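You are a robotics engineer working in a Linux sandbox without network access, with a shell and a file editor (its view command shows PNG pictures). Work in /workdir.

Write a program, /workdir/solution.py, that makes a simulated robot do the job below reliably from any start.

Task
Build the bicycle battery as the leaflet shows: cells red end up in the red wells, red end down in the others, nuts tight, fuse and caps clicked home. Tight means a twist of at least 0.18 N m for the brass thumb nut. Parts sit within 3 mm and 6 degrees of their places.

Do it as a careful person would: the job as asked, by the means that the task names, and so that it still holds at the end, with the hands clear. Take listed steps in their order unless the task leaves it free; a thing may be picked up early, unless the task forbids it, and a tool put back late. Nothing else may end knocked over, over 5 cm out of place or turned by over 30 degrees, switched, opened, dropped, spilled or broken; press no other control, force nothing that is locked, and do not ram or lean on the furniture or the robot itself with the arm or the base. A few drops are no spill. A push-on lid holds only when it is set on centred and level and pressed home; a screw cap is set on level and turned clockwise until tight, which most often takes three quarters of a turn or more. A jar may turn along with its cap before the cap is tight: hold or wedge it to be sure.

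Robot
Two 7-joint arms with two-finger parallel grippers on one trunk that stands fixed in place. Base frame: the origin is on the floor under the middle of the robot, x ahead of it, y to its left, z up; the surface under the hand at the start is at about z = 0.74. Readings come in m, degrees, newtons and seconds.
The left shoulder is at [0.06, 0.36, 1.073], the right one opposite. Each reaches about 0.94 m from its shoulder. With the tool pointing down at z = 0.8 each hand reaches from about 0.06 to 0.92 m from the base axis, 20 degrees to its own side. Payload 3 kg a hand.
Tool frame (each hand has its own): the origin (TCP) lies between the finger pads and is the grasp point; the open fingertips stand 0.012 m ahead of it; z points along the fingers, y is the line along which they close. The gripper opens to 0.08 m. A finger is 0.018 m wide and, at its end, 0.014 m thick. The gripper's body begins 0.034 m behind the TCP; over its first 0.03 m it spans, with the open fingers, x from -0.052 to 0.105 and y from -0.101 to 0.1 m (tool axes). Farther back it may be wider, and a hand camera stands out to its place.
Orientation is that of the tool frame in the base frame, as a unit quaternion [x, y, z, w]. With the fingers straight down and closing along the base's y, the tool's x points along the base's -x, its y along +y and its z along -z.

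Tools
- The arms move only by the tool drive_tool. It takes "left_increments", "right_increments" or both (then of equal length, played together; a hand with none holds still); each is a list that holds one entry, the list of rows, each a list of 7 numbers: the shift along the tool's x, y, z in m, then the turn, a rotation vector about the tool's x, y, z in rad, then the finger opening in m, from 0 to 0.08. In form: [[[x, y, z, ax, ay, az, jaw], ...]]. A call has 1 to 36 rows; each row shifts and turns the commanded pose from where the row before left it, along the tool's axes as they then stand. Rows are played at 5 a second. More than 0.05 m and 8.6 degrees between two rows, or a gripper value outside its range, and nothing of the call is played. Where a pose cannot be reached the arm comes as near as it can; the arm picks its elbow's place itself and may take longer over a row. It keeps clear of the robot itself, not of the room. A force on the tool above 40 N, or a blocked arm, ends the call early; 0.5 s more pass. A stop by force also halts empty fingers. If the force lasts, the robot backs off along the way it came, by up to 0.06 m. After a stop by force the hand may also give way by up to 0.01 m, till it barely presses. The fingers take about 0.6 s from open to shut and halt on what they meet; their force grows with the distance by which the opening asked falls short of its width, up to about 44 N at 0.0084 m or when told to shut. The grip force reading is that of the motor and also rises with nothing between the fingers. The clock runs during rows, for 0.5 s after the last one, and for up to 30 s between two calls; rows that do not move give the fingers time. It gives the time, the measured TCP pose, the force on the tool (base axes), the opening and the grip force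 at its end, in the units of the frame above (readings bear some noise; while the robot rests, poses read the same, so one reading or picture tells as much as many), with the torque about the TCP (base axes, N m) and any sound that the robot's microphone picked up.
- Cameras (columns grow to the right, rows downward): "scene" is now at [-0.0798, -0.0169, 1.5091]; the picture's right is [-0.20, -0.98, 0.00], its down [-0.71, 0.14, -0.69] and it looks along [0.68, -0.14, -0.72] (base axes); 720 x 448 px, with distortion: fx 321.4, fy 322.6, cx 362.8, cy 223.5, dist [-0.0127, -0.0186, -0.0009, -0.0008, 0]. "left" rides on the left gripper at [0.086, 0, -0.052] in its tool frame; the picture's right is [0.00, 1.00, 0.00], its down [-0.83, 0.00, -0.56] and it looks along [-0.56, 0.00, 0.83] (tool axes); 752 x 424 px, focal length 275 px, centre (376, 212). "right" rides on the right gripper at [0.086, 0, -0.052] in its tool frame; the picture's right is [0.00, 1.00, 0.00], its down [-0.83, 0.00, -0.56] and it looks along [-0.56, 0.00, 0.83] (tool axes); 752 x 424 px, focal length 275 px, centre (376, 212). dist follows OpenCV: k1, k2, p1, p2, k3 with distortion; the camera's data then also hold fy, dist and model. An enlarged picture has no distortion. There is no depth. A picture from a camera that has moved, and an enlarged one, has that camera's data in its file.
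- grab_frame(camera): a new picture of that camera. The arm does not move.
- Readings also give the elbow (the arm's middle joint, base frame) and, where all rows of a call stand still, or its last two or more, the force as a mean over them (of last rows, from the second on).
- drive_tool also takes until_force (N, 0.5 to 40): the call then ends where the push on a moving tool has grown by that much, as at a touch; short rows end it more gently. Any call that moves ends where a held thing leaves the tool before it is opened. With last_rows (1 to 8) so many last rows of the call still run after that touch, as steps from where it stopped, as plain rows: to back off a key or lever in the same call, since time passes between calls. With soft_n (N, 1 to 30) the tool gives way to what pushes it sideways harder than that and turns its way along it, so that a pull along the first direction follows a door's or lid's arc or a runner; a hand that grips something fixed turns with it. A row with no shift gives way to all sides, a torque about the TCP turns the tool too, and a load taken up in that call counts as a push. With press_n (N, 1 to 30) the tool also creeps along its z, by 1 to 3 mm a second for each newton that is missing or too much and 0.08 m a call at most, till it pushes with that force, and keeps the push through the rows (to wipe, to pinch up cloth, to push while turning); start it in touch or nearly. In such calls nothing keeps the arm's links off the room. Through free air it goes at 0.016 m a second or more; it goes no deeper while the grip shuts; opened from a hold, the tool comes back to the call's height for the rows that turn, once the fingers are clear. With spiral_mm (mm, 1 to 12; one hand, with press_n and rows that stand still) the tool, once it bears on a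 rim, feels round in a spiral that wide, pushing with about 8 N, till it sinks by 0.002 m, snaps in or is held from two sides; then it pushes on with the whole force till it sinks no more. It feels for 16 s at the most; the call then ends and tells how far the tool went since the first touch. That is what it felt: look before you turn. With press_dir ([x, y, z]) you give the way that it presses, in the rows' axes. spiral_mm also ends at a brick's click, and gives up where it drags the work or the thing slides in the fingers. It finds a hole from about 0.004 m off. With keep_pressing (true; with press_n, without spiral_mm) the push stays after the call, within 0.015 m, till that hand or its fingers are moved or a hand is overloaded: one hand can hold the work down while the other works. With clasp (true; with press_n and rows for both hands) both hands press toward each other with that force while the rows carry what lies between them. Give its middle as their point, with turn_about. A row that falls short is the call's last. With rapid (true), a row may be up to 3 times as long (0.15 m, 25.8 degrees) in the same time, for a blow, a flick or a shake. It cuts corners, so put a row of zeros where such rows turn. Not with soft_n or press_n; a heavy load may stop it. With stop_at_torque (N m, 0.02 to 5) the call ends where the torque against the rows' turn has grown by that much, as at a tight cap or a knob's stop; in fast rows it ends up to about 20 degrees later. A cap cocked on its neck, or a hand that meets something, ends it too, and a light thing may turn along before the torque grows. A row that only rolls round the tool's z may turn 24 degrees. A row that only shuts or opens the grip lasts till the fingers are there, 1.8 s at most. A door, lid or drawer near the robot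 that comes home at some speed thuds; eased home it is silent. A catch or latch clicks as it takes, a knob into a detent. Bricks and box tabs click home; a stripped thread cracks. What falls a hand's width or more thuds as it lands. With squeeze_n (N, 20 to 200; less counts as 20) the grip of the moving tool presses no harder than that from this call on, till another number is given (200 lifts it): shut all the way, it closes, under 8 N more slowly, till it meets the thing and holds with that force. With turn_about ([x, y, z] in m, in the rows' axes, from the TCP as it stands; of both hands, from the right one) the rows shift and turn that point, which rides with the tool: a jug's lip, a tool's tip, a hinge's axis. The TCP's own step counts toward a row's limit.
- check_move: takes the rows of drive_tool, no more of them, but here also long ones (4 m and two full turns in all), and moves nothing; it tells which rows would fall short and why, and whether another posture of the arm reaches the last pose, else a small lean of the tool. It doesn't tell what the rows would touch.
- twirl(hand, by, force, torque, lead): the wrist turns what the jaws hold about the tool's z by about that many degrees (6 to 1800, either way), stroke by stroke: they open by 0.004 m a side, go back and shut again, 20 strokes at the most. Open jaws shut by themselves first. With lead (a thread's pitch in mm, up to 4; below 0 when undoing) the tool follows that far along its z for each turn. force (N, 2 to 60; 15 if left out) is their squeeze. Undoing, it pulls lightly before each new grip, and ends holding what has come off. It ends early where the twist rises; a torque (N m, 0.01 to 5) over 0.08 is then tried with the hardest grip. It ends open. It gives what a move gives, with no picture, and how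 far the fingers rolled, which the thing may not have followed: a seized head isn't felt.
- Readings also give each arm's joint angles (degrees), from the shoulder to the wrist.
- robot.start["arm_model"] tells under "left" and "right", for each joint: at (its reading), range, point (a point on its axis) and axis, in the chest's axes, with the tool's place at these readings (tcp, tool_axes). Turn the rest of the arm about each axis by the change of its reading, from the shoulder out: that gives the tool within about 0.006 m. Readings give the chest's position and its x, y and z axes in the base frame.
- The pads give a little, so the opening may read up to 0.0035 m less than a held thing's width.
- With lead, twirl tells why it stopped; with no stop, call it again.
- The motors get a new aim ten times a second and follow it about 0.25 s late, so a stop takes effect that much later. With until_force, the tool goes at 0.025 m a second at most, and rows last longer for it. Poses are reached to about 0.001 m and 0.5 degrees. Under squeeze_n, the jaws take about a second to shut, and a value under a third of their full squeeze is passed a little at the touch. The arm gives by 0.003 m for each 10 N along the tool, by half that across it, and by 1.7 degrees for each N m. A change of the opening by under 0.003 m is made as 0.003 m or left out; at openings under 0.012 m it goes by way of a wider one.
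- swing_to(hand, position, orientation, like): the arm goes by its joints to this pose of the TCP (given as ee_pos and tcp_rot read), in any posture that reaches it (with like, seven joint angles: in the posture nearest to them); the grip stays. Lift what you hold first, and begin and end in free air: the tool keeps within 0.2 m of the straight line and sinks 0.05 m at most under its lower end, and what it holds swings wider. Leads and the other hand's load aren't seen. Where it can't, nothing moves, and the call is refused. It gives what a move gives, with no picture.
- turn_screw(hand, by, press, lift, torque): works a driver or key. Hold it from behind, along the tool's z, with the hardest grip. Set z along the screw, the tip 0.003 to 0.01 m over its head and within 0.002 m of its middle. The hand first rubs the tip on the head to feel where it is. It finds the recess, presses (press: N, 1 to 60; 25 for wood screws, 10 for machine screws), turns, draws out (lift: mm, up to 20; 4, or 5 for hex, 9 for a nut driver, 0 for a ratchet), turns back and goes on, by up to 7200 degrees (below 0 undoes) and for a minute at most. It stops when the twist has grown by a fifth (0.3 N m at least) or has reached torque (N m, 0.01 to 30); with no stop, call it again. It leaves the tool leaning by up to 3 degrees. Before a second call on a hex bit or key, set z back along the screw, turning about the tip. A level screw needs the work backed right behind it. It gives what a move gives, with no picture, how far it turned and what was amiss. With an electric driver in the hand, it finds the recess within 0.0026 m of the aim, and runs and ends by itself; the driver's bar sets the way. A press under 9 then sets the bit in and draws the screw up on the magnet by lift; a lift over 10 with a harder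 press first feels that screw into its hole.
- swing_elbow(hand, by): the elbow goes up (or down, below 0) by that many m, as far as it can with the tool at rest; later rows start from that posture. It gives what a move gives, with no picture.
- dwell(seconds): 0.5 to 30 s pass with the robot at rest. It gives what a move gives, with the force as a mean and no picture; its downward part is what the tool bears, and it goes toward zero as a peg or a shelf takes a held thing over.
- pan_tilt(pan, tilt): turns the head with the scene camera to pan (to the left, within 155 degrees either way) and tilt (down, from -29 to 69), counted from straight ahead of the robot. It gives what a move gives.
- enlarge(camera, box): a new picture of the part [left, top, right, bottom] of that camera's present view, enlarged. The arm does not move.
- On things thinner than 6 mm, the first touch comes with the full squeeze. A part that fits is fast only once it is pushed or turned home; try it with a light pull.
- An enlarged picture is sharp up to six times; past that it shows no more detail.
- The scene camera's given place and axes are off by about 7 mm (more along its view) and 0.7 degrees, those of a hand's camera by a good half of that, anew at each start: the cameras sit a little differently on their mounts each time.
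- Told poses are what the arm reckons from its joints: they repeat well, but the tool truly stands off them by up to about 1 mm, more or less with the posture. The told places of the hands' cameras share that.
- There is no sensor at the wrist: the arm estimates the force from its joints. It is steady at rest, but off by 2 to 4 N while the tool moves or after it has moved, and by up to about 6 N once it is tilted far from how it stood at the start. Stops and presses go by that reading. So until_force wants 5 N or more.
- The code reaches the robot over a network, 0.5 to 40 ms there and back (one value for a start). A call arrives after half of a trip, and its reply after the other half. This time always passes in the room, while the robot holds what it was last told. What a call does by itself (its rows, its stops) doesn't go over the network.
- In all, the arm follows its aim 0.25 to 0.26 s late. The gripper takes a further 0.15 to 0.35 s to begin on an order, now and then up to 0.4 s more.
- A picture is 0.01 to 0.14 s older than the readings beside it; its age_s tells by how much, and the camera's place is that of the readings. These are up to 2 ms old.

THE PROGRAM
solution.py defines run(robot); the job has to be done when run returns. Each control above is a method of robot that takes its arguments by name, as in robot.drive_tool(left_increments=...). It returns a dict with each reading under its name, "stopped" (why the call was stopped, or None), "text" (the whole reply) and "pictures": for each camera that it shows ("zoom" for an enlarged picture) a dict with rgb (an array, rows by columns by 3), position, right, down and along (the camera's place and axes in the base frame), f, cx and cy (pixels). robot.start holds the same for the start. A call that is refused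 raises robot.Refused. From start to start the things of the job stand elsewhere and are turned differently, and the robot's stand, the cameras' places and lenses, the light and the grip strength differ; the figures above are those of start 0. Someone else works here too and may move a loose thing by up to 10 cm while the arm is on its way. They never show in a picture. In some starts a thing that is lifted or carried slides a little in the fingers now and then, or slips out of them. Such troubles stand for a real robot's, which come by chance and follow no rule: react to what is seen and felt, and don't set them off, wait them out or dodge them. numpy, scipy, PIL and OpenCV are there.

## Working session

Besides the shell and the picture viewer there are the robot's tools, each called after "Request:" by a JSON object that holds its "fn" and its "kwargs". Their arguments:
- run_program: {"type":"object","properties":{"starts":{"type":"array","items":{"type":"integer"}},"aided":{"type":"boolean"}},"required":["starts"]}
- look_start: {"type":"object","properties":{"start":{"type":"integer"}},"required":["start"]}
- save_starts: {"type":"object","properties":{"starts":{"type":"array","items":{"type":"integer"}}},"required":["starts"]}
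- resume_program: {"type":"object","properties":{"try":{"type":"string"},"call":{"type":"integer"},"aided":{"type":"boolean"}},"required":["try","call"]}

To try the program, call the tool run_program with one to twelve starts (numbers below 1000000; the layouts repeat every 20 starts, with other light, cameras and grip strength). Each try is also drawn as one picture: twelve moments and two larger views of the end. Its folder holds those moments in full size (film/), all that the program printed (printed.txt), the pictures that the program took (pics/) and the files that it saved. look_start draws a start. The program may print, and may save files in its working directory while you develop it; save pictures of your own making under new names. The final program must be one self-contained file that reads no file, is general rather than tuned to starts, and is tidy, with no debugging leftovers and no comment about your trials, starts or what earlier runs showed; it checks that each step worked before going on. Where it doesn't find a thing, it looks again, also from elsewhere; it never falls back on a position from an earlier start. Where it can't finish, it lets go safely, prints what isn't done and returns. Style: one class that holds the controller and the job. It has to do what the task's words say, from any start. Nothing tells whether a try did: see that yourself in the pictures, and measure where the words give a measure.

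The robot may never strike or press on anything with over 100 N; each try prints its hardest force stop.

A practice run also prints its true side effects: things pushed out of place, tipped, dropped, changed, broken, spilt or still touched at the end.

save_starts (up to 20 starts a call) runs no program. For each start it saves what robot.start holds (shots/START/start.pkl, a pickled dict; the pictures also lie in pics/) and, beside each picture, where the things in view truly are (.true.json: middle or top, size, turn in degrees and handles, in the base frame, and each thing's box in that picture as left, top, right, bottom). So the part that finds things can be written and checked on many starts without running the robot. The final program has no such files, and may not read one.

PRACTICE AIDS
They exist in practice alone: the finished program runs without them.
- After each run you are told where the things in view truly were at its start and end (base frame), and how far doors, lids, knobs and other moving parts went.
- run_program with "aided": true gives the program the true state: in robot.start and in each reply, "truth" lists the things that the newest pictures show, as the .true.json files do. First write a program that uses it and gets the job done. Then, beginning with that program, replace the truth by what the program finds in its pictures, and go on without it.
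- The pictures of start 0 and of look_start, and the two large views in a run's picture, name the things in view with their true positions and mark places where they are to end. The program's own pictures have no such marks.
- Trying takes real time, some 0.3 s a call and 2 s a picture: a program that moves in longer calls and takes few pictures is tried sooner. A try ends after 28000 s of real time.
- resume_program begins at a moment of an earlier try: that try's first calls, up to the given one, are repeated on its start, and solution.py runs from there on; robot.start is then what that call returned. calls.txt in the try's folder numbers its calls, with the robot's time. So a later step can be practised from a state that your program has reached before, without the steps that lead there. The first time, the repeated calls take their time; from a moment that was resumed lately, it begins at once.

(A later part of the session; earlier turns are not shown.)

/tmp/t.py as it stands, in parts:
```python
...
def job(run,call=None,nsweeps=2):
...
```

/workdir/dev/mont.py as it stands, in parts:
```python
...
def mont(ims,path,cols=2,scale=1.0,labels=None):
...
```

```bash
cd /workdir; awk '/DONE fuse/{f=1} f' runs/028_start113/log.txt | grep -v "fit#" | cut -c1-200 | head -30; cp dev/oj.py /tmp/t.py; cat >> /tmp/t.py <<'E'
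j=job('028_start113',457,4)
mont([u8(v[0]) for v in j.sweeps],'/workdir/v/a.png',cols=2,scale=1)
E
python3 /tmp/t.py
```

```text
[683s c428] DONE fuse 15 base [611.64  -7.12] 21.8
      play c431 lower right ok=True {'until_force': 10} z=865.3 err=[ 0.04 -0.87 -0.8 ] rot=[-0.14  0.08  0.06] F=[-0.5, 0.1, 0.4] T=[-0.01, 0.01, 0.01] jaw=78.1/0N None
      play c433 lower right ok=True {'until_force': 7} z=841.5 err=[-0.42  0.54  0.38] rot=[ 0.39 -0.41  0.13] F=[-1.2, -1.6, 0.0] T=[0.26, 0.07, 0.0] jaw=78.1/0N None
[693s c433] GRASP cover right at [ 656.61 -358.42  793.62] tilt 0 slant 0 grip [  0.   0. 101.] q [ 36.  34. -37. 116.  31.  40.  54.]
      play c434 grasp right ok=True {'squeeze_n': 40} z=841.7 err=[ 0.1 -0.2  0.2] rot=[ 0.07  0.09 -0.  ] F=[-1.1, -1.5, 0.3] T=[-0.03, 0.07, 0.04] jaw=59.5/25N None
[698s c436] INSERT cover [0. 0.] cost 0.2 lift 0.0 slant 1 held [-0.57  0.    0.41]
      >> ['heard: thud']
      play c437 travel right ok=False {} z=1037.3 err=[ 0.3  -0.6  -0.43] rot=[ 0.04 -0.32  0.  ] F=[-0.1, -0.2, -1.1] T=[-0.09, 0.13, -0.08] jaw=31.0/0N stopped in row 3 (right hand): the held thing 
[701s c438]    swing right [46.2, 15.1, -49.4, 110.3, 12.8, 60.6, 65.9] -> [1.0, 10.2, -1.0, 110.5, -0.1, 59.7, 74.6]
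cover: it slipped out of the fingers
[718s c457] identify 7s missing {'cover': 1} base (array([611.89,  -7.61]), 21.9)
      lea61(858,-3) nut100(503,178) cap96(462,-123) cap95(409,93) nut93(438,49)
[734s c474] identify 13s missing {'cover': 1} base (array([611.32,  -7.88]), 21.9)
      lea61(858,-3) nut100(503,178) cap96(462,-123) cap95(409,93) nut93(438,49)
[756s c491] identify 21s missing {'cover': 1} base (array([611.32,  -7.86]), 21.9)
      lea61(858,-3) nut100(503,178) cap96(462,-123) cap95(409,93) nut94(438,50)
[785s c502]    swing left [2.0, -46.6, -26.3, 135.6, -18.8, 88.0, 13.6] -> [-36.8, -40.3, 0.3, 136.4, 0.1, 84.0, -7.0]
[787s c510] identify 25s missing {'cover': 1} base (array([611.32,  -7.87]), 21.9)
      lea61(858,-3) nut100(503,178) cap96(462,-123) cap95(409,93) nut94(438,50)
cover: it is not found
[862s c532] identify 7s missing {'cover': 1} base (array([611.73,  -8.32]), 21.8)
      lea60(856,9) nut99(503,178) cap97(461,-123) nut92(437,49) cap90(409,93)
[876s c549] identify 14s missing {'cover': 1} base (array([611.54,  -7.92]), 21.8)
      lea60(856,-3) nut99(503,178) cap97(461,-123) nut92(437,49) cap91(410,93)
[896s c559]    swing left [-6.7, -1.9, 39.2, 99.4, 8.6, 115.3, 13.6] -> [13.6, -1.5, 19.3, 99.3, 8.2, 115.2, 14.2]
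[902s c568] identify 22s missing {'cover': 1} base (array([611.54,  -7.92]), 21.8)
      lea60(856,-3) nut99(503,178) cap97(461,-123) cap96(409,95) nut94(438,50)
[930s c585] identify 29s missing {'cover': 1} base (array([611.54,  -7.92]), 21.8)
      lea60(856,-3) nut99(503,178) cap97(461,-123) cap96(409,95) nut94(438,50)
cover: it is not found
```

View /workdir/v/a.png

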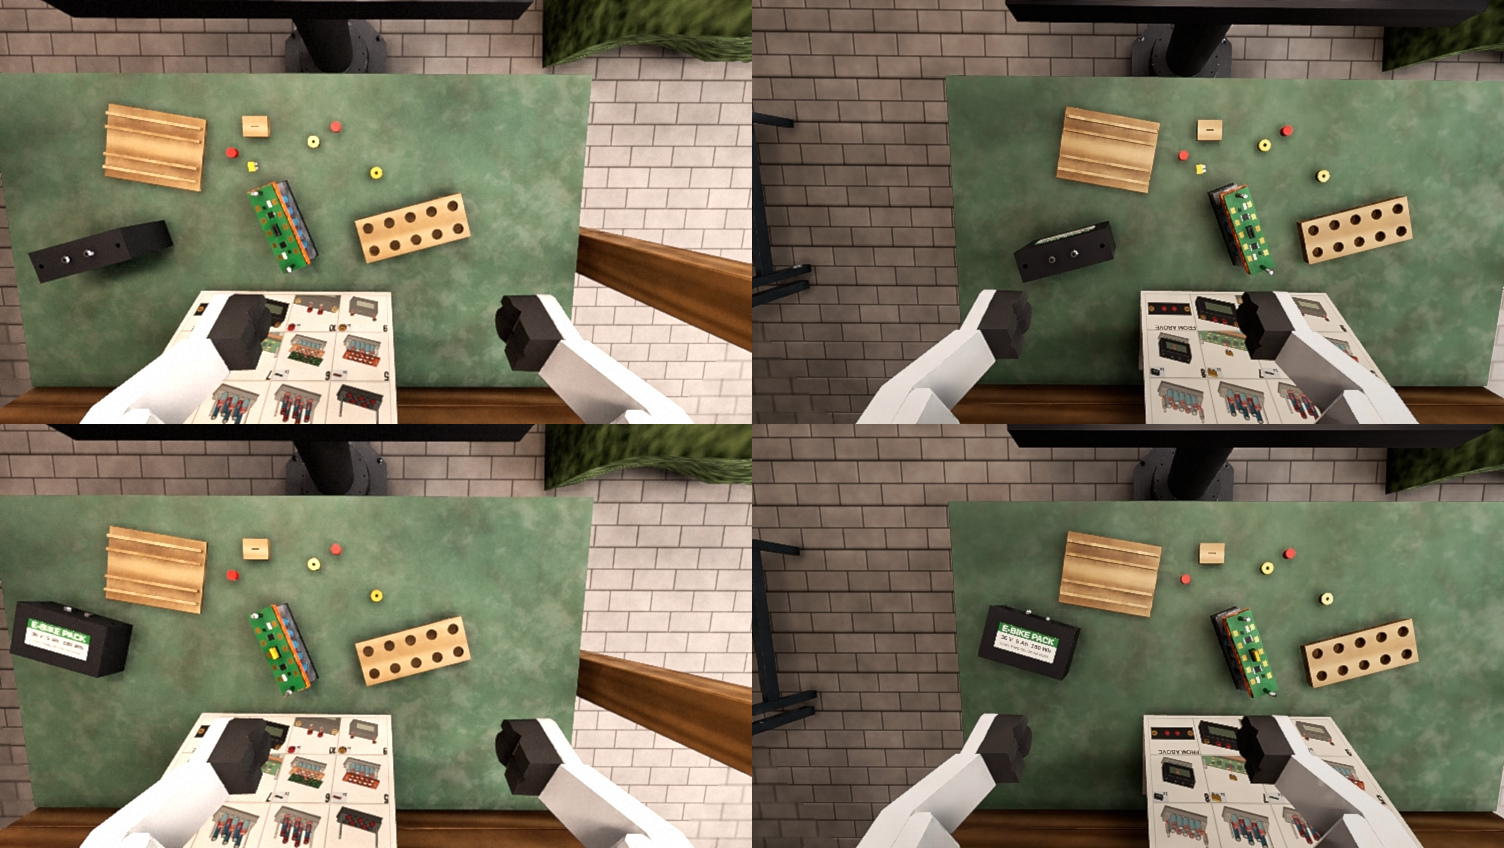

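```bash
cd /workdir && ls && wc -l src/* dev/* && cat mk && ls runs | tail -20
```

```text
__pycache__
dev
mk
pics
runs
shots
solution.py
src
start0
v
    168 src/a_geometry.py
    129 src/b_view.py
    248 src/c_parts.py
    244 src/c_survey.py
     84 src/d_arm.py
    766 src/e_job.py
     10 dev/ann.py
     30 dev/br
     15 dev/cal.py
     37 dev/col.py
     14 dev/crops.py
     19 dev/drop.py
     13 dev/drops.py
     54 dev/dry.py
     19 dev/e1.py
     16 dev/e2.py
     32 dev/e3.py
     24 dev/e4.py
     18 dev/e5.py
      9 dev/ed.py
     22 dev/fa.py
     20 dev/fd.py
     64 dev/geo.py
     25 dev/lg.py
     44 dev/lib0.py
     95 dev/log.py
     16 dev/m_base.py
     39 dev/m_parts.py
     12 dev/mont.py
     13 dev/mos.py
      7 dev/nuts
     44 dev/oj.py
     11 dev/paint.py
     12 dev/part.py
     58 dev/rd.py
     17 dev/reg.py
     18 dev/scatter.py
     27 dev/shapefit.py
      4 dev/show.py
      0 dev/src_old
     33 dev/stats.py
     21 dev/sv.py
     19 dev/why.py
     65 dev/x0.py
     36 dev/x1.py
     23 dev/x2.py
     32 dev/x3.py
     38 dev/x4.py
     28 dev/x5.py
     39 dev/x6.py
   2831 totalwc: dev/src_old: Is a directory
```

```bash
cd /workdir && cat src/e_job.py | head -520
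```

```text
# --------------------------------------------------------------------------------------- the job

CLEAR = 885.0  # over this height there is nothing on the table but the leaflet
LOOKOUTS = [[("left", at(570, 180, 1254) @ downward(0, 28)), ("right", at(570, -240, 1254) @ downward(0, 28))],
            [("right", at(630, -170, 1120) @ downward(15, 20)), ("left", at(630, 150, 1120) @ downward(-15, 20))],
            [("left", at(400, 100, 1150) @ downward(-20, 34)), ("right", at(400, -100, 1150) @ downward(20, 34))],
            [("right", at(500, -480, 1200) @ downward(-20, 28)), ("left", at(500, 440, 1200) @ downward(20, 28))]]
TILES = [None] + [(left, top, left + 282, top + 159) for left in (106, 364) for top in (20, 142, 265)]
TIGHT = 0.21  # N m, with a margin
TRIES = 20  # for one step
FEW = 40  # a fit to fewer edge points than this says little
MARGINS = {20: 0, 10: 1, 5: 3, 2: 8}  # room around the hand, and the cost of having no more

Load = namedtuple("Load", "hand kind pose width")
Way = namedtuple("Way", "cost frame tool lift")


class Trouble(Exception):
    """A step went wrong; the table is looked over before it is tried again."""


class Job:
    """Controls the robot and builds the battery."""

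    def __init__(self, robot):
        self.robot, self.reading, self.heard = robot, dict(robot.start), ""
        chest = pose(1000 * np.array(self.reading["chest position"]))
        self.arm = {hand: Arm(self.reading["arm_model"][hand], chest) for hand in HANDS}
        self.jaw = {hand: self.opening(hand) for hand in HANDS}
        self.lens = {hand: robot.grab_frame(camera=hand)["pictures"][hand] for hand in HANDS}
        self.mount = {hand: inv(self.tcp(hand)) @ camera_pose(self.lens[hand]) for hand in HANDS}
        self.calibrated, self.mapped, self.astray, self.out = False, False, False, set(HANDS)
        self.todo, self.built, self.things = list(STEPS), [], []
        self.base = self.load = None
        self.wood = self.free = np.zeros(MAP_SIZE, bool)
        self.doubts, self.balked, self.sweeps = [], [], []

    def run(self):
        tries, sure = 0, False
        while self.todo and tries < TRIES:
            left, tries = len(self.todo), tries + 1
            try:
                if not sure or not (self.load or self.mapped and self.loose()):
                    self.survey()
                sure = True
                self.advance()
            except (Trouble, self.robot.Refused) as trouble:
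                print(f"{self.todo[0][0]}: {trouble}")
                sure = False
            if len(self.todo) < left:
                tries, self.balked = 0, []
        self.finish()

    def advance(self):
        """Brings the next part to its seat, or to a place from which that can be done."""
        if not self.calibrated:
            self.calibrate()
        elif self.load:
            self.put()
        elif self.astray or not self.loose():
            self.search()
        else:
            self.take()

    def finish(self):
        """Puts down what is still held, takes the hands away and tells how far the job got."""
        with suppress(Trouble, self.robot.Refused):
            if self.load:
                self.set_down(self.rests())
        with suppress(Trouble, self.robot.Refused):
            if self.load:
                tool = self.tcp(self.load.hand)
                self.move(self.load.hand, raised(tool, TABLE - tool[2, 3]), step=5, until_force=6)
                self.let_go()
        for hand in list(self.out):
            with suppress(Trouble, self.robot.Refused):
                self.park(hand)
        missing = [f"{count} x {kind}" for kind, count in Counter(kind for kind, _ in self.todo).items()]
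        print("Not done: " + ", ".join(missing) if missing else "The battery is built.")

    # ------------------------------------------------------------------------------- readings

    def note(self, reply):
        self.reading.update(reply)
        self.heard += "".join(line for line in reply["text"].splitlines() if line.startswith("heard"))

    def tcp(self, hand):
        frame = pose(1000 * np.array(self.reading[hand + "_ee_pos"], float))
        frame[:3, :3] = Rotation.from_quat(self.reading[hand + "_tcp_rot"]).as_matrix()
        return frame

    def opening(self, hand):
        return float(np.clip(1000 * self.reading[hand + "_gripper_width"], 0, 80))

    def clicked(self):
        return "snap" in self.heard or "click" in self.heard

    def picture(self, hand, window=None):
        if window is None:
            picture = self.robot.grab_frame(camera=hand)["pictures"][hand]
        else:
            picture = self.robot.enlarge(camera=hand, box=[int(v) for v in window])["pictures"]["zoom"]
        return View(picture, hand, self.tcp(hand), self.opening(hand), self.mount[hand])

    def close_up(self, hand, *bodies, rim=8.0):
        """An enlarged picture that shows the bodies and a rim around them."""
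        lens = self.lens[hand]
        full, centre = np.array(lens["rgb"].shape[1::-1]), (lens["cx"], lens["cy"])
        local = carry(inv(self.tcp(hand) @ self.mount[hand]), np.vstack([corners(*body) for body in bodies]))
        scale = lens["f"] / np.maximum(local[:, 2:], 20)
        low = np.clip((scale * (local[:, :2] - rim)).min(0) + centre, 0, full)
        high = np.clip((scale * (local[:, :2] + rim)).max(0) + centre, 0, full)
        zoom = np.clip(((high - low) / full).max(), 0.22, 1)
        size = np.round(full * zoom)
        corner = np.round(np.clip((low + high - size) / 2, 0, full - size))
        return self.picture(hand, None if zoom > 0.93 else [*corner, *(corner + size)])

    # --------------------------------------------------------------------------------- moving

    def play(self, hand, poses, **options):
        """Drives the tool through poses a row apart. Tells whether it got to the last."""
        moves = [twist(inv(a) @ b) for a, b in zip([self.tcp(hand), *poses], poses)]
        rows = [[*map(float, move[:3] / 1000), *map(math.radians, move[3:]), self.jaw[hand] / 1000] for move in moves]
        for first in range(0, len(rows), 36):
            self.note(self.robot.drive_tool(**{hand + "_increments": [rows[first:first + 36]]}, **options))
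            error = twist(inv(poses[first:first + 36][-1]) @ self.tcp(hand))
            if self.reading["stopped"] or norm(error[:3]) > 10 or norm(error[3:]) > 4:
                return False
        return True

    def move(self, hand, *goals, step=45.0, **options):
        poses = [self.tcp(hand)]
        for goal in goals:
            poses += self.arm[hand].path(poses[-1], goal, step)
        return self.play(hand, poses[1:] + poses[-1:], **options)

    def set_jaw(self, hand, opening, **options):
        self.jaw[hand] = float(min(opening, 80))
        self.play(hand, [self.tcp(hand)] * 2, **options)

    def lower(self, hand, goal, force=10):
        """Goes over a pose and feels its way down to it."""
        over = raised(goal, max(self.tcp(hand)[2, 3] - goal[2, 3], 0))
        if np.abs(twist(inv(over) @ self.tcp(hand))).max() > 3:
            self.move(hand, over, step=15)
        self.move(hand, over, goal, step=5, until_force=force)
        if self.tcp(hand)[2, 3] > goal[2, 3] + 2.5:
            self.balked.append((hand, goal))
            raise Trouble("something is in the way")

    def settle(self, hand, goal):
        """Brings the tool to a pose close by as exactly as the arm can."""
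        for _ in range(4):
            error = twist(inv(goal) @ self.tcp(hand))
            if norm((self.tcp(hand) - goal)[:2, 3]) < 0.3 and norm(error[:3]) < 1 and norm(error[3:]) < 0.35:
                break
            self.move(hand, raised(goal, 1.5), goal)

    def swing(self, hand, goal):
        """Goes to a pose in free air by the joints, into an easy posture."""
        self.note(self.robot.swing_to(
            hand=hand, position=(goal[:3, 3] / 1000).tolist(), like=self.arm[hand].solve([goal])[0][0].tolist(),
            orientation=Rotation.from_matrix(goal[:3, :3]).as_quat().tolist()))

    def bulk(self, hand):
        """Points on a hand and its load, in the tool frame."""
        if not self.holds(hand):
            return hand_points(self.jaw[hand])
        return np.r_[hand_points(self.load.width), Thing(self.load.kind, self.load.pose).shell]

    def aloft(self, hand, frame):
        """A tool's pose, raised till the hand and its load are over the things on the table."""
        return raised(frame, max(0, CLEAR - carry(frame, self.bulk(hand))[:, 2].min()))

    def rise(self, hand):
        start, goal = self.tcp(hand), self.aloft(hand, self.tcp(hand))
        if goal[2, 3] > start[2, 3] + 8:
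            self.move(hand, raised(start, 3), raised(start, 8), goal, step=20)
            self.check_load()
            if self.tcp(hand)[2, 3] < goal[2, 3] - 20:
                raise Trouble("the hand can't rise")

    def travel(self, hand, goal, jaw=None, parking=False):
        """Goes over everything to a pose aloft of the goal, with the other hand out of the way."""
        for other in set() if parking else self.out - {hand}:
            self.park(other)
        self.out.add(hand)
        self.rise(hand)
        self.jaw[hand] = self.jaw[hand] if jaw is None else float(min(jaw, 80))
        arm, goal = self.arm[hand], self.aloft(hand, goal)
        if np.abs(arm.solve([self.tcp(hand)])[0][0] - self.reading[hand + "_joint angles"]).max() > 35:
            self.move(hand, raised(self.aloft(hand, self.tcp(hand)), 50))
            self.swing(hand, self.tcp(hand))
        stops = [self.tcp(hand), goal]
        if arm.solve(arm.path(*stops, 45))[1].min() < 3:
            stops[1:1] = [arm.drawn_in(stop) for stop in stops]
        path = [frame for leg in zip(stops, stops[1:]) for frame in arm.path(*leg, 15)]
        lift = self.terrain().lift(path, self.bulk(hand), 20).max()
        stops = [raised(stop, lift + 5) for stop in stops] + [goal] if lift > 0 else stops[1:]
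        arrived = self.move(hand, *stops)
        self.check_load()
        if not arrived:
            self.balked.append((hand, goal))
            raise Trouble(f"the {hand} arm didn't get there")

    def park(self, hand):
        self.travel(hand, at(330, HANDS[hand] * 560, 1150) @ downward(HANDS[hand] * 30), parking=True)
        self.out.discard(hand)

    # ------------------------------------------------------------------------ what stands where

    def holds(self, hand):
        return self.load is not None and self.load.hand == hand

    def held_body(self):
        return self.load and (self.tcp(self.load.hand) @ self.load.pose, SHAPE[self.load.kind])

    def loose(self):
        """The parts on the table that suit the next step."""
        return [thing for thing in self.things if thing.kind == self.todo[0][0]]

    def seats(self):
        return [step for step in self.todo if step[0] == self.todo[0][0]]

    def battery(self):
        return SHAPE["base"] + [prism for kind, seat in self.built for prism in placed(SHAPE[kind], seat)]

    def bodies(self, but=None):
        bodies = [thing.body for thing in self.things if thing is not but]
        return bodies if self.base is None else bodies + [(self.base, self.battery())]

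    def terrain(self, but=None):
        """The heights of all but one thing. If that lies askew, the wood is no higher than it lies."""
        askew = but is not None and but.spread is ASKEW
        lowest = np.clip(but.shell[:, 2].min(), TRAY_TOP, WOOD_TOP) if askew else WOOD_TOP
        return Terrain(self.bodies(but), self.wood, lowest)

    def survey(self):
        """Looks over the table, from more places while a big thing or the next part is missing."""
        self.sweeps, self.mapped = [], self.load is None
        for lookouts in LOOKOUTS:
            for hand, tool in lookouts:
                if not self.holds(hand):
                    with suppress(Trouble):
                        self.travel(hand, tool, jaw=80)
                    self.sweeps.append([self.picture(hand, tile) for tile in TILES])
            missing = self.identify()
            if not any(missing[kind] for kind in ("leaflet", "base", "cover", "holder", "board", self.todo[0][0])):
                return
        if self.base is None:
            raise Trouble("the base is not found")

    def search(self):
        """Looks for a part that went astray: on the seats, then askew or on other things."""
        if self.search_seats():
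            return
        self.astray = False
        if len(self.loose()) < len(self.seats()):
            self.search_strays()
        if not self.loose():
            self.doubts = []
            raise Trouble("it is not found")
        self.take()

    def search_strays(self):
        """Goes through the survey's pictures again, less the known small things. All views must agree on a find."""
        tops, terrain = [TopView(views) for views in self.sweeps], self.terrain()
        known = self.things + [Thing(kind, self.base @ seat, shape=[rod(10.5, 64, 70)] if "cell" in kind else None)
                               for kind, seat in self.built]
        for top in tops:
            top.remove([thing.body for thing in known if thing.kind not in ("holder", "board", "cover")])
        strays = find_strays(tops, self.todo[0][0], np.maximum(terrain.height, self.wood * (TABLE + 11)))
        strays = sorted(filter(terrain.bears, strays), key=lambda thing: -thing.quality * self.trust(thing))[:24]
        for thing in strays:
            found = thing.locate([view for views in self.sweeps for view in views[1:]], self.bodies())
            thing.pose, thing.quality = found.pose, found.support
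        self.things += choose(filter(terrain.bears, strays), {self.todo[0][0]: 1}, self.trust)

    def identify(self):
        """Finds the things in the survey's pictures. Tells how many of each kind are missing.

        A thing that doesn't show this time is taken to be where it was, unless there is doubt about it.
        """
        tops, known = [TopView(views) for views in self.sweeps], self.things
        wanted = Counter(["leaflet", "base"] + [kind for kind, _ in self.todo[self.load is not None:]])
        self.things = find_things(tops, [LEAFLET], wanted, self.trust)
        for base in find_things(tops, [battery_look(self.built, self.base)], wanted, self.trust, self.battery()):
            self.base = base.pose
        for looks in LOOKS:
            self.things += find_things(tops, looks, wanted, self.trust)
        self.things += choose([thing for thing in known if self.trust(thing) == 1], wanted, self.trust, self.things)
        free = np.max([top.shows(TABLE, "table") & top.table for top in tops], 0)
        wood = np.max([top.shows(WOOD_TOP - 6, "brass orange") & top.table for top in tops], 0)
        self.free = cv2.morphologyEx(free, cv2.MORPH_CLOSE, np.ones((3, 3))) > 0
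        self.wood = cv2.morphologyEx(wood * ~self.free, cv2.MORPH_OPEN, np.ones((3, 3))) > 0
        return wanted

    def trust(self, thing):
        """Less for a thing where one like it could not be taken; none for one that is built in."""
        if any(thing.is_like(Thing(kind, self.base @ seat)) for kind, seat in self.built):
            return 0.0
        return 0.8 ** sum(map(thing.is_like, self.doubts))

    def calibrate(self):
        """Finds how each hand's camera sits on its mount, from pictures of the base."""
        for hand in sorted(HANDS, key=lambda hand: hand not in self.out):
            arm, views = self.arm[hand], []
            bearing, away = arm.bearing(self.base), norm(self.base[:2, 3] - arm.shoulder[:2])
            for turn, height, back in ((0, 230, 150), (-85, 270, 0), (-85, 160, 0), (85, 160, 0), (85, 270, 0)):
                place = at(*arm.shoulder[:2], TABLE + height, bearing) @ at(min(away - 20, 720) - back)
                tool = place @ downward(turn)
                self.travel(hand, raised(tool, self.terrain().lift([tool], self.bulk(hand), 20)[0]), jaw=80)
                views.append(self.close_up(hand, (self.base, self.battery()), rim=15))
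            found = fit_mount(views, Thing("base", self.base, (6, 6, 5, 0.3, 0.3, 3), self.battery()))
            if found.support < 0.5:
                raise Trouble("the base is not where it was seen")
            self.base, self.mount[hand] = found.pose, views[0].mount
        for view in sum(self.sweeps, []):
            view.mount = self.mount[view.hand]
        self.identify()
        self.calibrated = True

    def locate_battery(self, hand, kind):
        """Looks at the battery. Gives its pose by the part on which a part of this kind sits."""
        view = self.close_up(hand, (self.base, self.battery()))
        others = [thing.body for thing in self.things] + [self.held_body()] * self.holds(hand)
        whole = fit([view], self.battery(), self.base, (3, 3, 0.3, 0.05, 0.05, 2), 4, others)
        if whole.support < 0.35:
            raise Trouble("the battery is not where it was seen")
        parts = [(name, placed(SHAPE[name], seat)) for name, seat in [("base", at())] + self.built]
        host = SITS_ON.get(kind, "base")
        others += [(whole.pose, shape) for name, shape in parts if name != host]
        found = fit([view], dict(parts)[host], whole.pose, (0.6, 0.6, 0.2, 0.05, 0.05, 0.4), 1.2, others)
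        self.base = at(*whole.pose[:2, 3], TABLE, yaw_of(whole.pose))
        return at(*found.pose[:2, 3], TABLE, yaw_of(found.pose))

    # ------------------------------------------------------------------------------- planning

    def ways(self, kind, frames, holds, terrain, aim):
        """For each hand and grip, the best way to "take", "leave" or "seat" a part in one of these poses."""
        handling, options, best = HANDLING[kind], [], {}
        easy_lift, most_slant = (handling.drop, handling.lean) if aim == "seat" else (handling.slack, 50)
        most_lift = (10 if aim == "leave" else easy_lift) + (self.load is not None)
        wound = 170 if (aim, kind) == ("seat", "nut") else 0
        for index, grip in enumerate(holds):
            tools = [(frame, frame @ grip.tool) for frame in frames if slant_of(frame @ grip.tool) <= most_slant
                     and in_bounds(carry(frame @ grip.tool, (0, 0, -200)))]
            if not tools:
                continue
            slants = np.radians([slant_of(tool) for _, tool in tools])
            floor = np.maximum(TABLE + 13 * np.cos(slants) + 8 * np.sin(slants) - [t[2, 3] for _, t in tools], 0)
            points = hand_points(min(grip.width + handling.play, 80))
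            lifts = np.array([terrain.lift([tool for _, tool in tools], points, margin) for margin in MARGINS])
            costs = np.array(list(MARGINS.values()))[:, None] + 2 * (lifts - floor) / (easy_lift + 2) + 5 * slants
            costs[lifts > floor + most_lift] = np.inf
            options += [(index, Way(cost.min() + grip.cost, frame, tool, lift[cost.argmin()]))
                        for (frame, tool), cost, lift in zip(tools, costs.T, lifts.T) if cost.min() < np.inf]
        for hand, arm in self.arm.items() if options else []:
            tools = [raised(way.tool, lift) for _, way in options for lift in (way.lift, 965 - way.tool[2, 3])]
            rooms = arm.solve(tools)[1].reshape(-1, 2).min(1)
            for (index, way), room in zip(options, rooms):
                wrist = abs(arm.heading(way.tool) - arm.bearing(way.tool) - wound)
                cost = way.cost + max(0, 25 - room) / 4 + wrist / 60 + self.setbacks(hand, way.tool)
                if room > 6 and ((hand, index) not in best or cost < best[hand, index].cost):
                    best[hand, index] = way._replace(cost=cost)
        return best

    def setbacks(self, hand, tool):
        """The cost of a hand's failures at this place, the more so in much the same attitude."""
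        return sum(4 + 10 * (norm(twist(inv(other) @ tool)[3:]) < 20)
                   for one, other in self.balked if one == hand and norm((other - tool)[:2, 3]) < 25)

    def ways_at(self, frame, holds, terrain, aim):
        kind = self.todo[0][0]
        return self.ways(kind, [frame @ turn for turn in symmetries(kind)], holds, terrain, aim)

    def seat_costs(self):
        """For each hand and grip, what it costs to put the next part on a seat."""
        terrain, costs = self.terrain(), {}
        for kind, seat in self.seats():
            for key, way in self.ways_at(self.base @ seat, grips(kind), terrain, "seat").items():
                costs[key] = min(costs.get(key, np.inf), way.cost)
        return costs

    def free_places(self, kind):
        """A few places on the table, apart from each other, with room for a part."""
        room = CELL * cv2.distanceTransform(np.uint8(self.free & (self.terrain().height <= TABLE)), cv2.DIST_L2, 5)
        size = max(math.hypot(SHAPE[kind][0].half_x, SHAPE[kind][0].half_y), 25)
        merit = np.where(room > size + 12, np.minimum(room - size, 60), -np.inf)
        merit -= np.linalg.norm(PLACES - (480, 0), axis=2) / 6
        places = []
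        while merit.max() > -np.inf and len(places) < 4:
            place = PLACES[np.unravel_index(merit.argmax(), MAP_SIZE)]
            places.append(at(*place, TABLE))
            merit[np.linalg.norm(PLACES - place, axis=2) < 110] = -np.inf
        return places

    def rests(self):
        """Poses in which the next part can be left on the table."""
        kind = self.todo[0][0]
        lies = [] if kind == "fuse" else [at(yaw=yaw) for yaw in range(0, 180, 180 if SHAPE[kind][0].round else 45)]
        lies += [at(yaw=yaw) @ tipped(kind, by) for by in TIPPED.get(kind, ()) for yaw in range(0, 360, 45)]
        return [place @ lie for place in self.free_places(kind) for lie in lies]

    def relays(self, costs):
        """Each rest with the cost of going on from it. Lowers the grips' costs by going over rests."""
        terrain, frames, holds = self.terrain(), self.rests(), grips(self.todo[0][0])
        takes, leaves = ([self.ways_at(frame, holds, terrain, aim) for frame in frames] for aim in ("take", "leave"))
        for _ in range(3):
            onward = [min((way.cost + costs.get(key, np.inf) + 15 for key, way in ways.items()), default=np.inf)
                      for ways in takes]
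            for ways, cost in zip(leaves, onward):
                for key, way in ways.items():
                    costs[key] = min(costs.get(key, np.inf), way.cost + cost)
        return frames, onward

    def load_way(self, frames, aim):
        """The best way to bring the load into one of these poses, or None."""
        hand, kind, held, width = self.load
        return self.ways(kind, frames, [Grip(inv(held), width, 0)], self.terrain(), aim).get((hand, 0))

    # --------------------------------------------------------------------------- taking a part

    def best_pick(self):
        """The part, hand, grip and way that do the next step most easily, or None. Strays come first."""
        holds, onward = grips(self.todo[0][0]), self.seat_costs()
        picks = [(thing, key, way) for thing in self.loose()
                 for key, way in self.ways_at(thing.pose, holds, self.terrain(thing), "take").items()]
        if picks and not any(key in onward for _, key, _ in picks):
            self.relays(onward)
        totals = [way.cost + onward.get(key, np.inf) + 3 * (key[0] not in self.out) - 100 * (thing.spread is ASKEW)
                  for thing, key, way in picks]
        if min(totals, default=np.inf) == np.inf:
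            return None
        thing, (hand, index), way = picks[np.argmin(totals)]
        return thing, hand, holds[index], way

    def look_closely(self, hand, thing, views):
        """Takes one more picture of a part and corrects its pose by all of them."""
        views.append(self.close_up(hand, thing.body, rim=6 if views else 18))
        found = thing.inspect(views, self.bodies(thing), *(2, 0) if views[1:] else (5, 12))
        newest = fit(views[-1:], thing.shape, found.pose, [0.5] * 6, 0.6, self.bodies(thing))
        if (found.support < 0.45 or newest.support < 0.35 or not has_its_colour(thing.kind, found.pose, views[-1])
                or self.trust(Thing(thing.kind, found.pose)) == 0):
            self.doubts.append(thing)
            raise Trouble("it is not where it was seen")
        thing.pose = found.pose

    def visit(self, thing):
        """Looks at a part from right over it."""
        above = Grip(at(z=CLEAR + 20) @ downward(), 70, 0)
        frames = [at(*thing.middle[:2], 0, yaw) for yaw in FULL_TURN]
        ways = self.ways(thing.kind, frames, [above], self.terrain(), "take")
        if ways:
            (hand, _), way = min(ways.items(), key=lambda item: item[1].cost)
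            self.travel(hand, way.tool, jaw=80)
            self.look_closely(hand, thing, [])

    def take(self):
        pick = self.best_pick()
        if pick is None:
            for thing in self.loose():
                self.visit(thing)
            pick = self.best_pick()
        if pick is None:
            if any(self.nudge(thing) for thing in self.loose()):
                raise Trouble("it had to be pushed into the open")
            self.doubts += self.loose()
            raise Trouble("no hand can take it")
        thing, hand, grip, way = pick
        thing.pose, views = way.frame, []
        self.travel(hand, way.tool, jaw=grip.width + HANDLING[thing.kind].play)
        for height in (25, 0):
            self.look_closely(hand, thing, views)
            way = self.ways(thing.kind, [thing.pose], [grip], self.terrain(thing), "take").get((hand, 0))
            if way is None:
                return
            self.lower(hand, raised(way.tool, way.lift + height), force=10 if height else 7)
        self.grasp(hand, thing, grip)

    def nudges(self, thing):
        """Ways to push a part to where it can be taken: the cost, the hand, and the tool's first and last pose."""
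        kind, shell, terrain = thing.kind, thing.shell, self.terrain(thing)
        low, core = shell[:, 2].min(), shell + (thing.middle - shell) * (0.4, 0.4, 0)
        tips = [Grip(downward(yaw, lean) @ at(z=-12), -HANDLING[kind].play, 0)
                for yaw in range(0, 360, 30) for lean in (0, 25, -25, 45, -45)]
        for yaw in FULL_TURN:
            ahead = at(*thing.middle[:2], low + min(np.ptp(shell[:, 2]) / 3, 7), yaw)
            shifts = [at(*ahead[:2, 0] * far) for far in range(10, 141, 10)]
            open_way = np.cumprod(terrain.lift(shifts, core, 0) < 4).sum()
            if open_way < 4:
                continue
            behind = ahead @ at(carry(inv(ahead), shell)[:, 0].min() - 18)
            pushes = self.ways(kind, [behind], tips, terrain, "take")
            for count in range(4, open_way + 1, 5) if pushes else []:
                end = shifts[count - 1]
                takes = self.ways_at(end @ thing.pose, grips(kind), terrain, "take").values()
                if not takes or not self.free[map_index(carry(end, thing.middle))]:
                    continue
                for (hand, _), way in pushes.items():
                    tools = [shift @ raised(way.tool, way.lift) for shift in [at(), *shifts[:count + 1]]]
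                    if terrain.lift(tools, hand_points(0), 2).max() < 1:
                        yield way.cost + min(take.cost for take in takes) + count / 2, hand, tools[0], tools[-1]

    def nudge(self, thing):
        """Pushes a part into the open with the shut fingers. Tells whether there was a way to."""
        for _, hand, first, last in sorted(self.nudges(thing), key=lambda push: push[0]):
            if self.arm[hand].solve([last])[1][0] > 3:
                self.travel(hand, first, jaw=0)
                self.lower(hand, first, force=7)
                self.things.remove(thing)
                self.move(hand, last, step=5, until_force=8)
                return True
        return False

    def grasp(self, hand, thing, grip):
        """Shuts the jaws on a part and measures how it sits in them, while it still stands."""
        self.set_jaw(hand, 0, squeeze_n=HANDLING[thing.kind].squeeze)
        if not 0.4 * grip.width < self.opening(hand) < grip.width + 3:
            self.balked.append((hand, self.tcp(hand)))
```

```bash
cd /workdir && sed -n 520,770p src/e_job.py; cat mk
```

```text
            self.balked.append((hand, self.tcp(hand)))
            self.doubts.append(thing)
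            self.set_jaw(hand, grip.width + HANDLING[thing.kind].play)
            raise Trouble("the jaws didn't take it")
        view, tilt = self.close_up(hand, thing.body), 3 if thing.spread is ASKEW else 0.3
        aside = (inv(view.tcp) @ thing.pose @ grip.tool)[1, 3]
        best = centred = Fit(at(*-aside * view.tcp[:3, 1]) @ thing.pose, 0.3, 0)
        for turn in (0, 22, -22):
            if best.support < 0.6:
                guess = at(*thing.middle, turn) @ at(*-thing.middle) @ centred.pose
                found = fit([view], thing.shape, guess, (2, 2, tilt, tilt, tilt, 4), 3, self.bodies(thing))
                best = found if found.support > best.support + 0.1 and found.count > FEW else best
        self.things.remove(thing)
        self.astray = True
        self.load = Load(hand, thing.kind, inv(view.tcp) @ best.pose, self.opening(hand))
        self.rise(hand)
        self.put()

    def check_load(self):
        if self.load and self.opening(self.load.hand) < self.load.width - 4:
            self.load = None
            raise Trouble("it slipped out of the fingers")

    def measure_load(self):
        """Follows the load if it has slid in the fingers. Tells whether it is found there, or hidden by them."""
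        guess, shape = self.held_body()
        view, others = self.close_up(self.load.hand, (guess, shape), rim=10), self.bodies()
        best = steady = fit([view], shape, guess, (0.15, 0.3, 0.15, 0.4, 0.15, 0.3), 1, others, view.tcp)
        if steady.count < FEW:
            best = steady = Fit(guess, 0.5, 0)
        for slide, turn in product((0, 5), (0, 6, -6, 15, -15)):
            if best.support < 0.8:
                slid = view.tcp @ pose((0, 0, slide), (0, turn, 0)) @ self.load.pose
                found = fit([view], shape, slid, (3, 0.3, 2, 0.5, 3, 0.5), 3, others, view.tcp)
                if found.support > max(best.support, steady.support + 0.1) and found.count > FEW:
                    best = found
        if best.support > 0.4:
            self.load = self.load._replace(pose=inv(view.tcp) @ best.pose)
        return best.support > 0.4

    # -------------------------------------------------------------------------- putting it down

    def put(self):
        kind = self.load.kind
        ways = [(self.load_way([self.base @ step[1] @ turn for turn in symmetries(kind)], "seat"), step)
                for step in self.seats()]
        ways = [(way, step) for way, step in ways if way]
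        if ways:
            self.insert(*min(ways, key=lambda pair: pair[0].cost))
        else:
            self.set_down(*self.relays(self.seat_costs()))

    def set_down(self, frames, onward=None):
        """Leaves the load on the table in the handiest of these poses, or else as it hangs from the upright hand."""
        hand, kind, held, _ = self.load
        ways = [self.load_way([frame @ turn for turn in symmetries(kind)], "leave") for frame in frames]
        totals = [way.cost + cost if way else np.inf for way, cost in zip(ways, onward or [0] * len(ways))]
        if min(totals, default=np.inf) < np.inf:
            way = ways[np.argmin(totals)]
        else:
            lie = raised(downward() @ held, -Thing(kind, downward() @ held).shell[:, 2].min())
            frames = [place @ at(yaw=yaw) @ lie for place in self.free_places(kind) for yaw in FULL_TURN]
            way = self.load_way(frames, "leave")
        if way is None:
            raise Trouble("there is no place for it")
        self.travel(hand, way.tool)
        self.lower(hand, raised(way.tool, way.lift + 12))
        self.move(hand, raised(way.tool, way.lift + 4), raised(way.tool, way.lift - 1), step=3, until_force=6)
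        self.check_load()
        self.things.append(Thing(kind, way.frame))
        self.astray = False
        self.let_go()
        self.rise(hand)

    def let_go(self):
        load, self.load = self.load, None
        if load:
            self.set_jaw(load.hand, load.width + HANDLING[load.kind].play)

    def peek(self, hand, tool, aside):
        """Goes to where the camera sees the battery past the load."""
        tools = [self.aloft(hand, self.base @ at(y=e * aside) @ inv(self.base) @ tool) for e in ENDS]
        lifts = self.terrain().lift(tools, self.bulk(hand), 10)
        tools = [raised(tool, lift) for tool, lift in zip(tools, lifts)]
        self.travel(hand, tools[np.argmax(np.minimum(self.arm[hand].solve(tools)[1], 40) - lifts / 4)])

    def insert(self, way, step):
        """Brings the load over its seat, by the camera, and lowers it onto it."""
        hand, kind = self.load[:2]
        handling, target = HANDLING[kind], inv(self.base) @ way.frame
        self.peek(hand, way.tool, handling.aside)
        if not self.measure_load():
            self.set_down(self.rests())
            raise Trouble("it sits oddly in the fingers")
        for _ in range(1 if handling.aside else 2):
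            way = self.load_way([self.locate_battery(hand, kind) @ target], "seat")
            if way is None:
                return
            if handling.aside:
                self.travel(hand, way.tool)
            if self.tcp(hand)[2, 3] > way.tool[2, 3] + handling.entry + 7:
                self.lower(hand, raised(way.tool, handling.entry + 4))
        self.heard = ""
        if not self.push_in(way):
            raise Trouble("it didn't go in")
        if kind == "nut":
            self.screw_down(hand, step)
        self.let_go()
        self.confirm(hand, step)

    def push_in(self, way):
        """Lowers the load onto its seat, centring it anew if it catches. Tells whether it may be let go."""
        hand, kind = self.load[:2]
        handling, tight = HANDLING[kind], kind in SITS_ON
        top, end = handling.entry + 3, -16 if tight else way.lift or -2.5
        for _ in range(3):
            self.settle(hand, raised(way.tool, top))
            heights = {z for z in [*np.arange(top - 2, top - 11, -2), end + 4, end + 2] if end < z < top} | {end}
            self.move(hand, *[raised(way.tool, height) for height in sorted(heights, reverse=True)],
                      step=2 if tight else 5, until_force=handling.push)
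            self.check_load()
            if tight and not self.clicked():
                self.measure_load()
            part = self.held_body()[0]
            guided = (part - way.frame)[2, 3] < (handling.entry - 1.4 if tight else handling.drop + 2.5)
            if self.clicked() or guided and tilt_of(part) < 8:
                return True
            top = self.tcp(hand)[2, 3] - way.tool[2, 3] + 1
        return tight

    def confirm(self, hand, step):
        """Presses a part home where it needs that, and ticks its step off if it then sits right."""
        kind = step[0]
        self.rise(hand)
        for force in (24, 30, 35, 38, None):
            height = self.height_over_seat(hand, step, HANDLING[kind].entry / 2)
            if height is None:
                raise Trouble("it is not on its seat")
            if height < 2.2 and (kind not in SITS_ON or self.clicked() or force is None and height < 1):
                break
            if force is None or kind in ("nut", "spacer"):
                raise Trouble("it doesn't go down")
            hand = self.press(hand, step, force)
        self.todo = [other for other in self.todo if other is not step]
        self.built.append(step)
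        self.mapped &= kind != "board"
        self.astray = False

    def height_over_seat(self, hand, step, likely):
        """How far a part stands over its seat, looked for there and at a likely height; None if it is not seen."""
        kind, seat = step[0], self.base @ step[1]
        view = self.close_up(hand, (seat, SHAPE[kind]), rim=20)
        rest = [other for other in [("base", at()), *self.built] if other is not step]
        others = [(self.base @ place, SHAPE[name]) for name, place in rest]
        others += [thing.body for thing in self.things] + [self.held_body()] * self.holds(hand)
        best = best_of(fit([view], SHAPE[kind], raised(seat, up), (0.6, 0.6, 3, 0.5, 0.5, 0.5), 2.5, others)
                       for up in (0, likely))
        if kind == "fuse" and best.support < 0.65:
            tipped = [seat @ pose((-tip / 12, 0, 4), (0, tip, 0)) for tip in (-24, -12, 12, 24)]
            best = best_of([best] + [fit([view], SHAPE[kind], one, (2, 2, 2, 5, 5, 5), 2.5, others) for one in tipped])
        return (best.pose - seat)[2, 3] if best.support > 0.55 and has_its_colour(kind, best.pose, view) else None

    def press(self, hand, step, force):
        """Pushes a part down with the shut fingers of this hand or, if need be, the other. Tells which."""
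        kind, seat = step
        top = max(prism.high for prism in SHAPE[kind] if prism.x == 0)
        frames = [self.base @ seat @ turn for turn in symmetries(kind)]
        tips = Grip(at(z=top + 12) @ downward(90), -HANDLING[kind].play, 0)
        ways = self.ways(kind, frames, [tips], self.terrain(), "seat")
        if not ways:
            raise Trouble("no hand can press it")
        hand = hand if (hand, 0) in ways else next(iter(ways))[0]
        tool = ways[hand, 0].tool
        self.travel(hand, tool, jaw=40)
        tool = self.locate_battery(hand, kind) @ inv(self.base) @ tool
        self.jaw[hand] = 0.0
        self.move(hand, raised(tool, self.tcp(hand)[2, 3] - tool[2, 3]), raised(tool, -22), step=2, until_force=force)
        self.jaw[hand] = 40.0
        self.rise(hand)
        return hand

    def search_seats(self):
        """Looks whether a part that went astray is on a seat, and goes on with it there. Tells if so."""
        kind = self.todo[0][0]
        for step in self.seats():
            self.things = [thing for thing in self.things if not thing.is_like(Thing(kind, self.base @ step[1]))]
            ways = self.ways_at(self.base @ step[1], grips(kind), self.terrain(), "seat")
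            if ways:
                (hand, index), way = min(ways.items(), key=lambda item: item[1].cost)
                self.travel(hand, way.tool, jaw=grips(kind)[index].width + HANDLING[kind].play)
                self.locate_battery(hand, kind)
                if self.height_over_seat(hand, step, HANDLING[kind].entry) is not None:
                    if kind == "nut":
                        self.screw_down(hand, step)
                    self.confirm(hand, step)
                    return True
        return False

    # ------------------------------------------------------------------------------- the nuts

    def roll(self, hand, start, axis, by, step, lead=0.0, **options):
        """Turns the tool from a pose clockwise about an upright axis, going down by the lead in each turn."""
        angles = np.linspace(0, by, math.ceil(abs(by) / step) + 1)
        poses = [at(*axis, -lead * a / 360, -a) @ at(*-axis) @ start for a in angles]
        return self.play(hand, poses + poses[-1:], **options)

    def screw_down(self, hand, step):
        """Turns a nut down its stud, stroke by stroke, till it is tight.

        The twist is the torque that goes when the jaws open. The fingers slide round a tight nut
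        before the battery turns along.
        """
        for _ in range(16):
            if not self.load:
                self.regrip(hand, step)
            axis = self.held_body()[0][:2, 3]
            room = max(self.arm[hand].rolls(self.reading[hand + "_joint angles"])[1] - 25, 1)
            free = self.roll(hand, raised(self.tcp(hand), -0.7), axis, room, 12, THREAD, stop_at_torque=0.3)
            if not free:
                self.roll(hand, self.tcp(hand), axis, 12, 3)
            torque = self.reading[hand + "_ft_torque"][2]
            self.let_go()
            if not free and torque - self.reading[hand + "_ft_torque"][2] > TIGHT:
                return
        raise Trouble("it doesn't get tight")

    def regrip(self, hand, step):
        """Winds the open hand back and takes the nut on its stud."""
        tool, handling = self.tcp(hand), HANDLING["nut"]
        back = self.arm[hand].rolls(self.reading[hand + "_joint angles"])[0] + 20
        self.roll(hand, tool, tool[:2, 3], min(back, -1), 23.9)
        seat = self.locate_battery(hand, "nut") @ step[1]
        height = self.height_over_seat(hand, step, min((tool - seat)[2, 3] - handling.height, handling.entry))
        if height is None:
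            raise Trouble("it is not on its stud")
        nut = raised(seat, height)
        goal = at(*nut[:3, 3] + (0, 0, handling.height)) @ downward(yaw_of(self.tcp(hand)))
        if self.tcp(hand)[2, 3] > goal[2, 3] + 4:
            self.lower(hand, raised(goal, 2))
        self.settle(hand, goal)
        self.set_jaw(hand, 0, squeeze_n=handling.squeeze)
        self.load = Load(hand, "nut", inv(self.tcp(hand)) @ nut, 2 * SHAPE["nut"][0].half_x)
        self.check_load()


def run(robot):
    Job(robot).run()
#!/bin/bash
cd /workdir; cat src/*.py "$@" > solution.py; python3 -m py_compile solution.py
```

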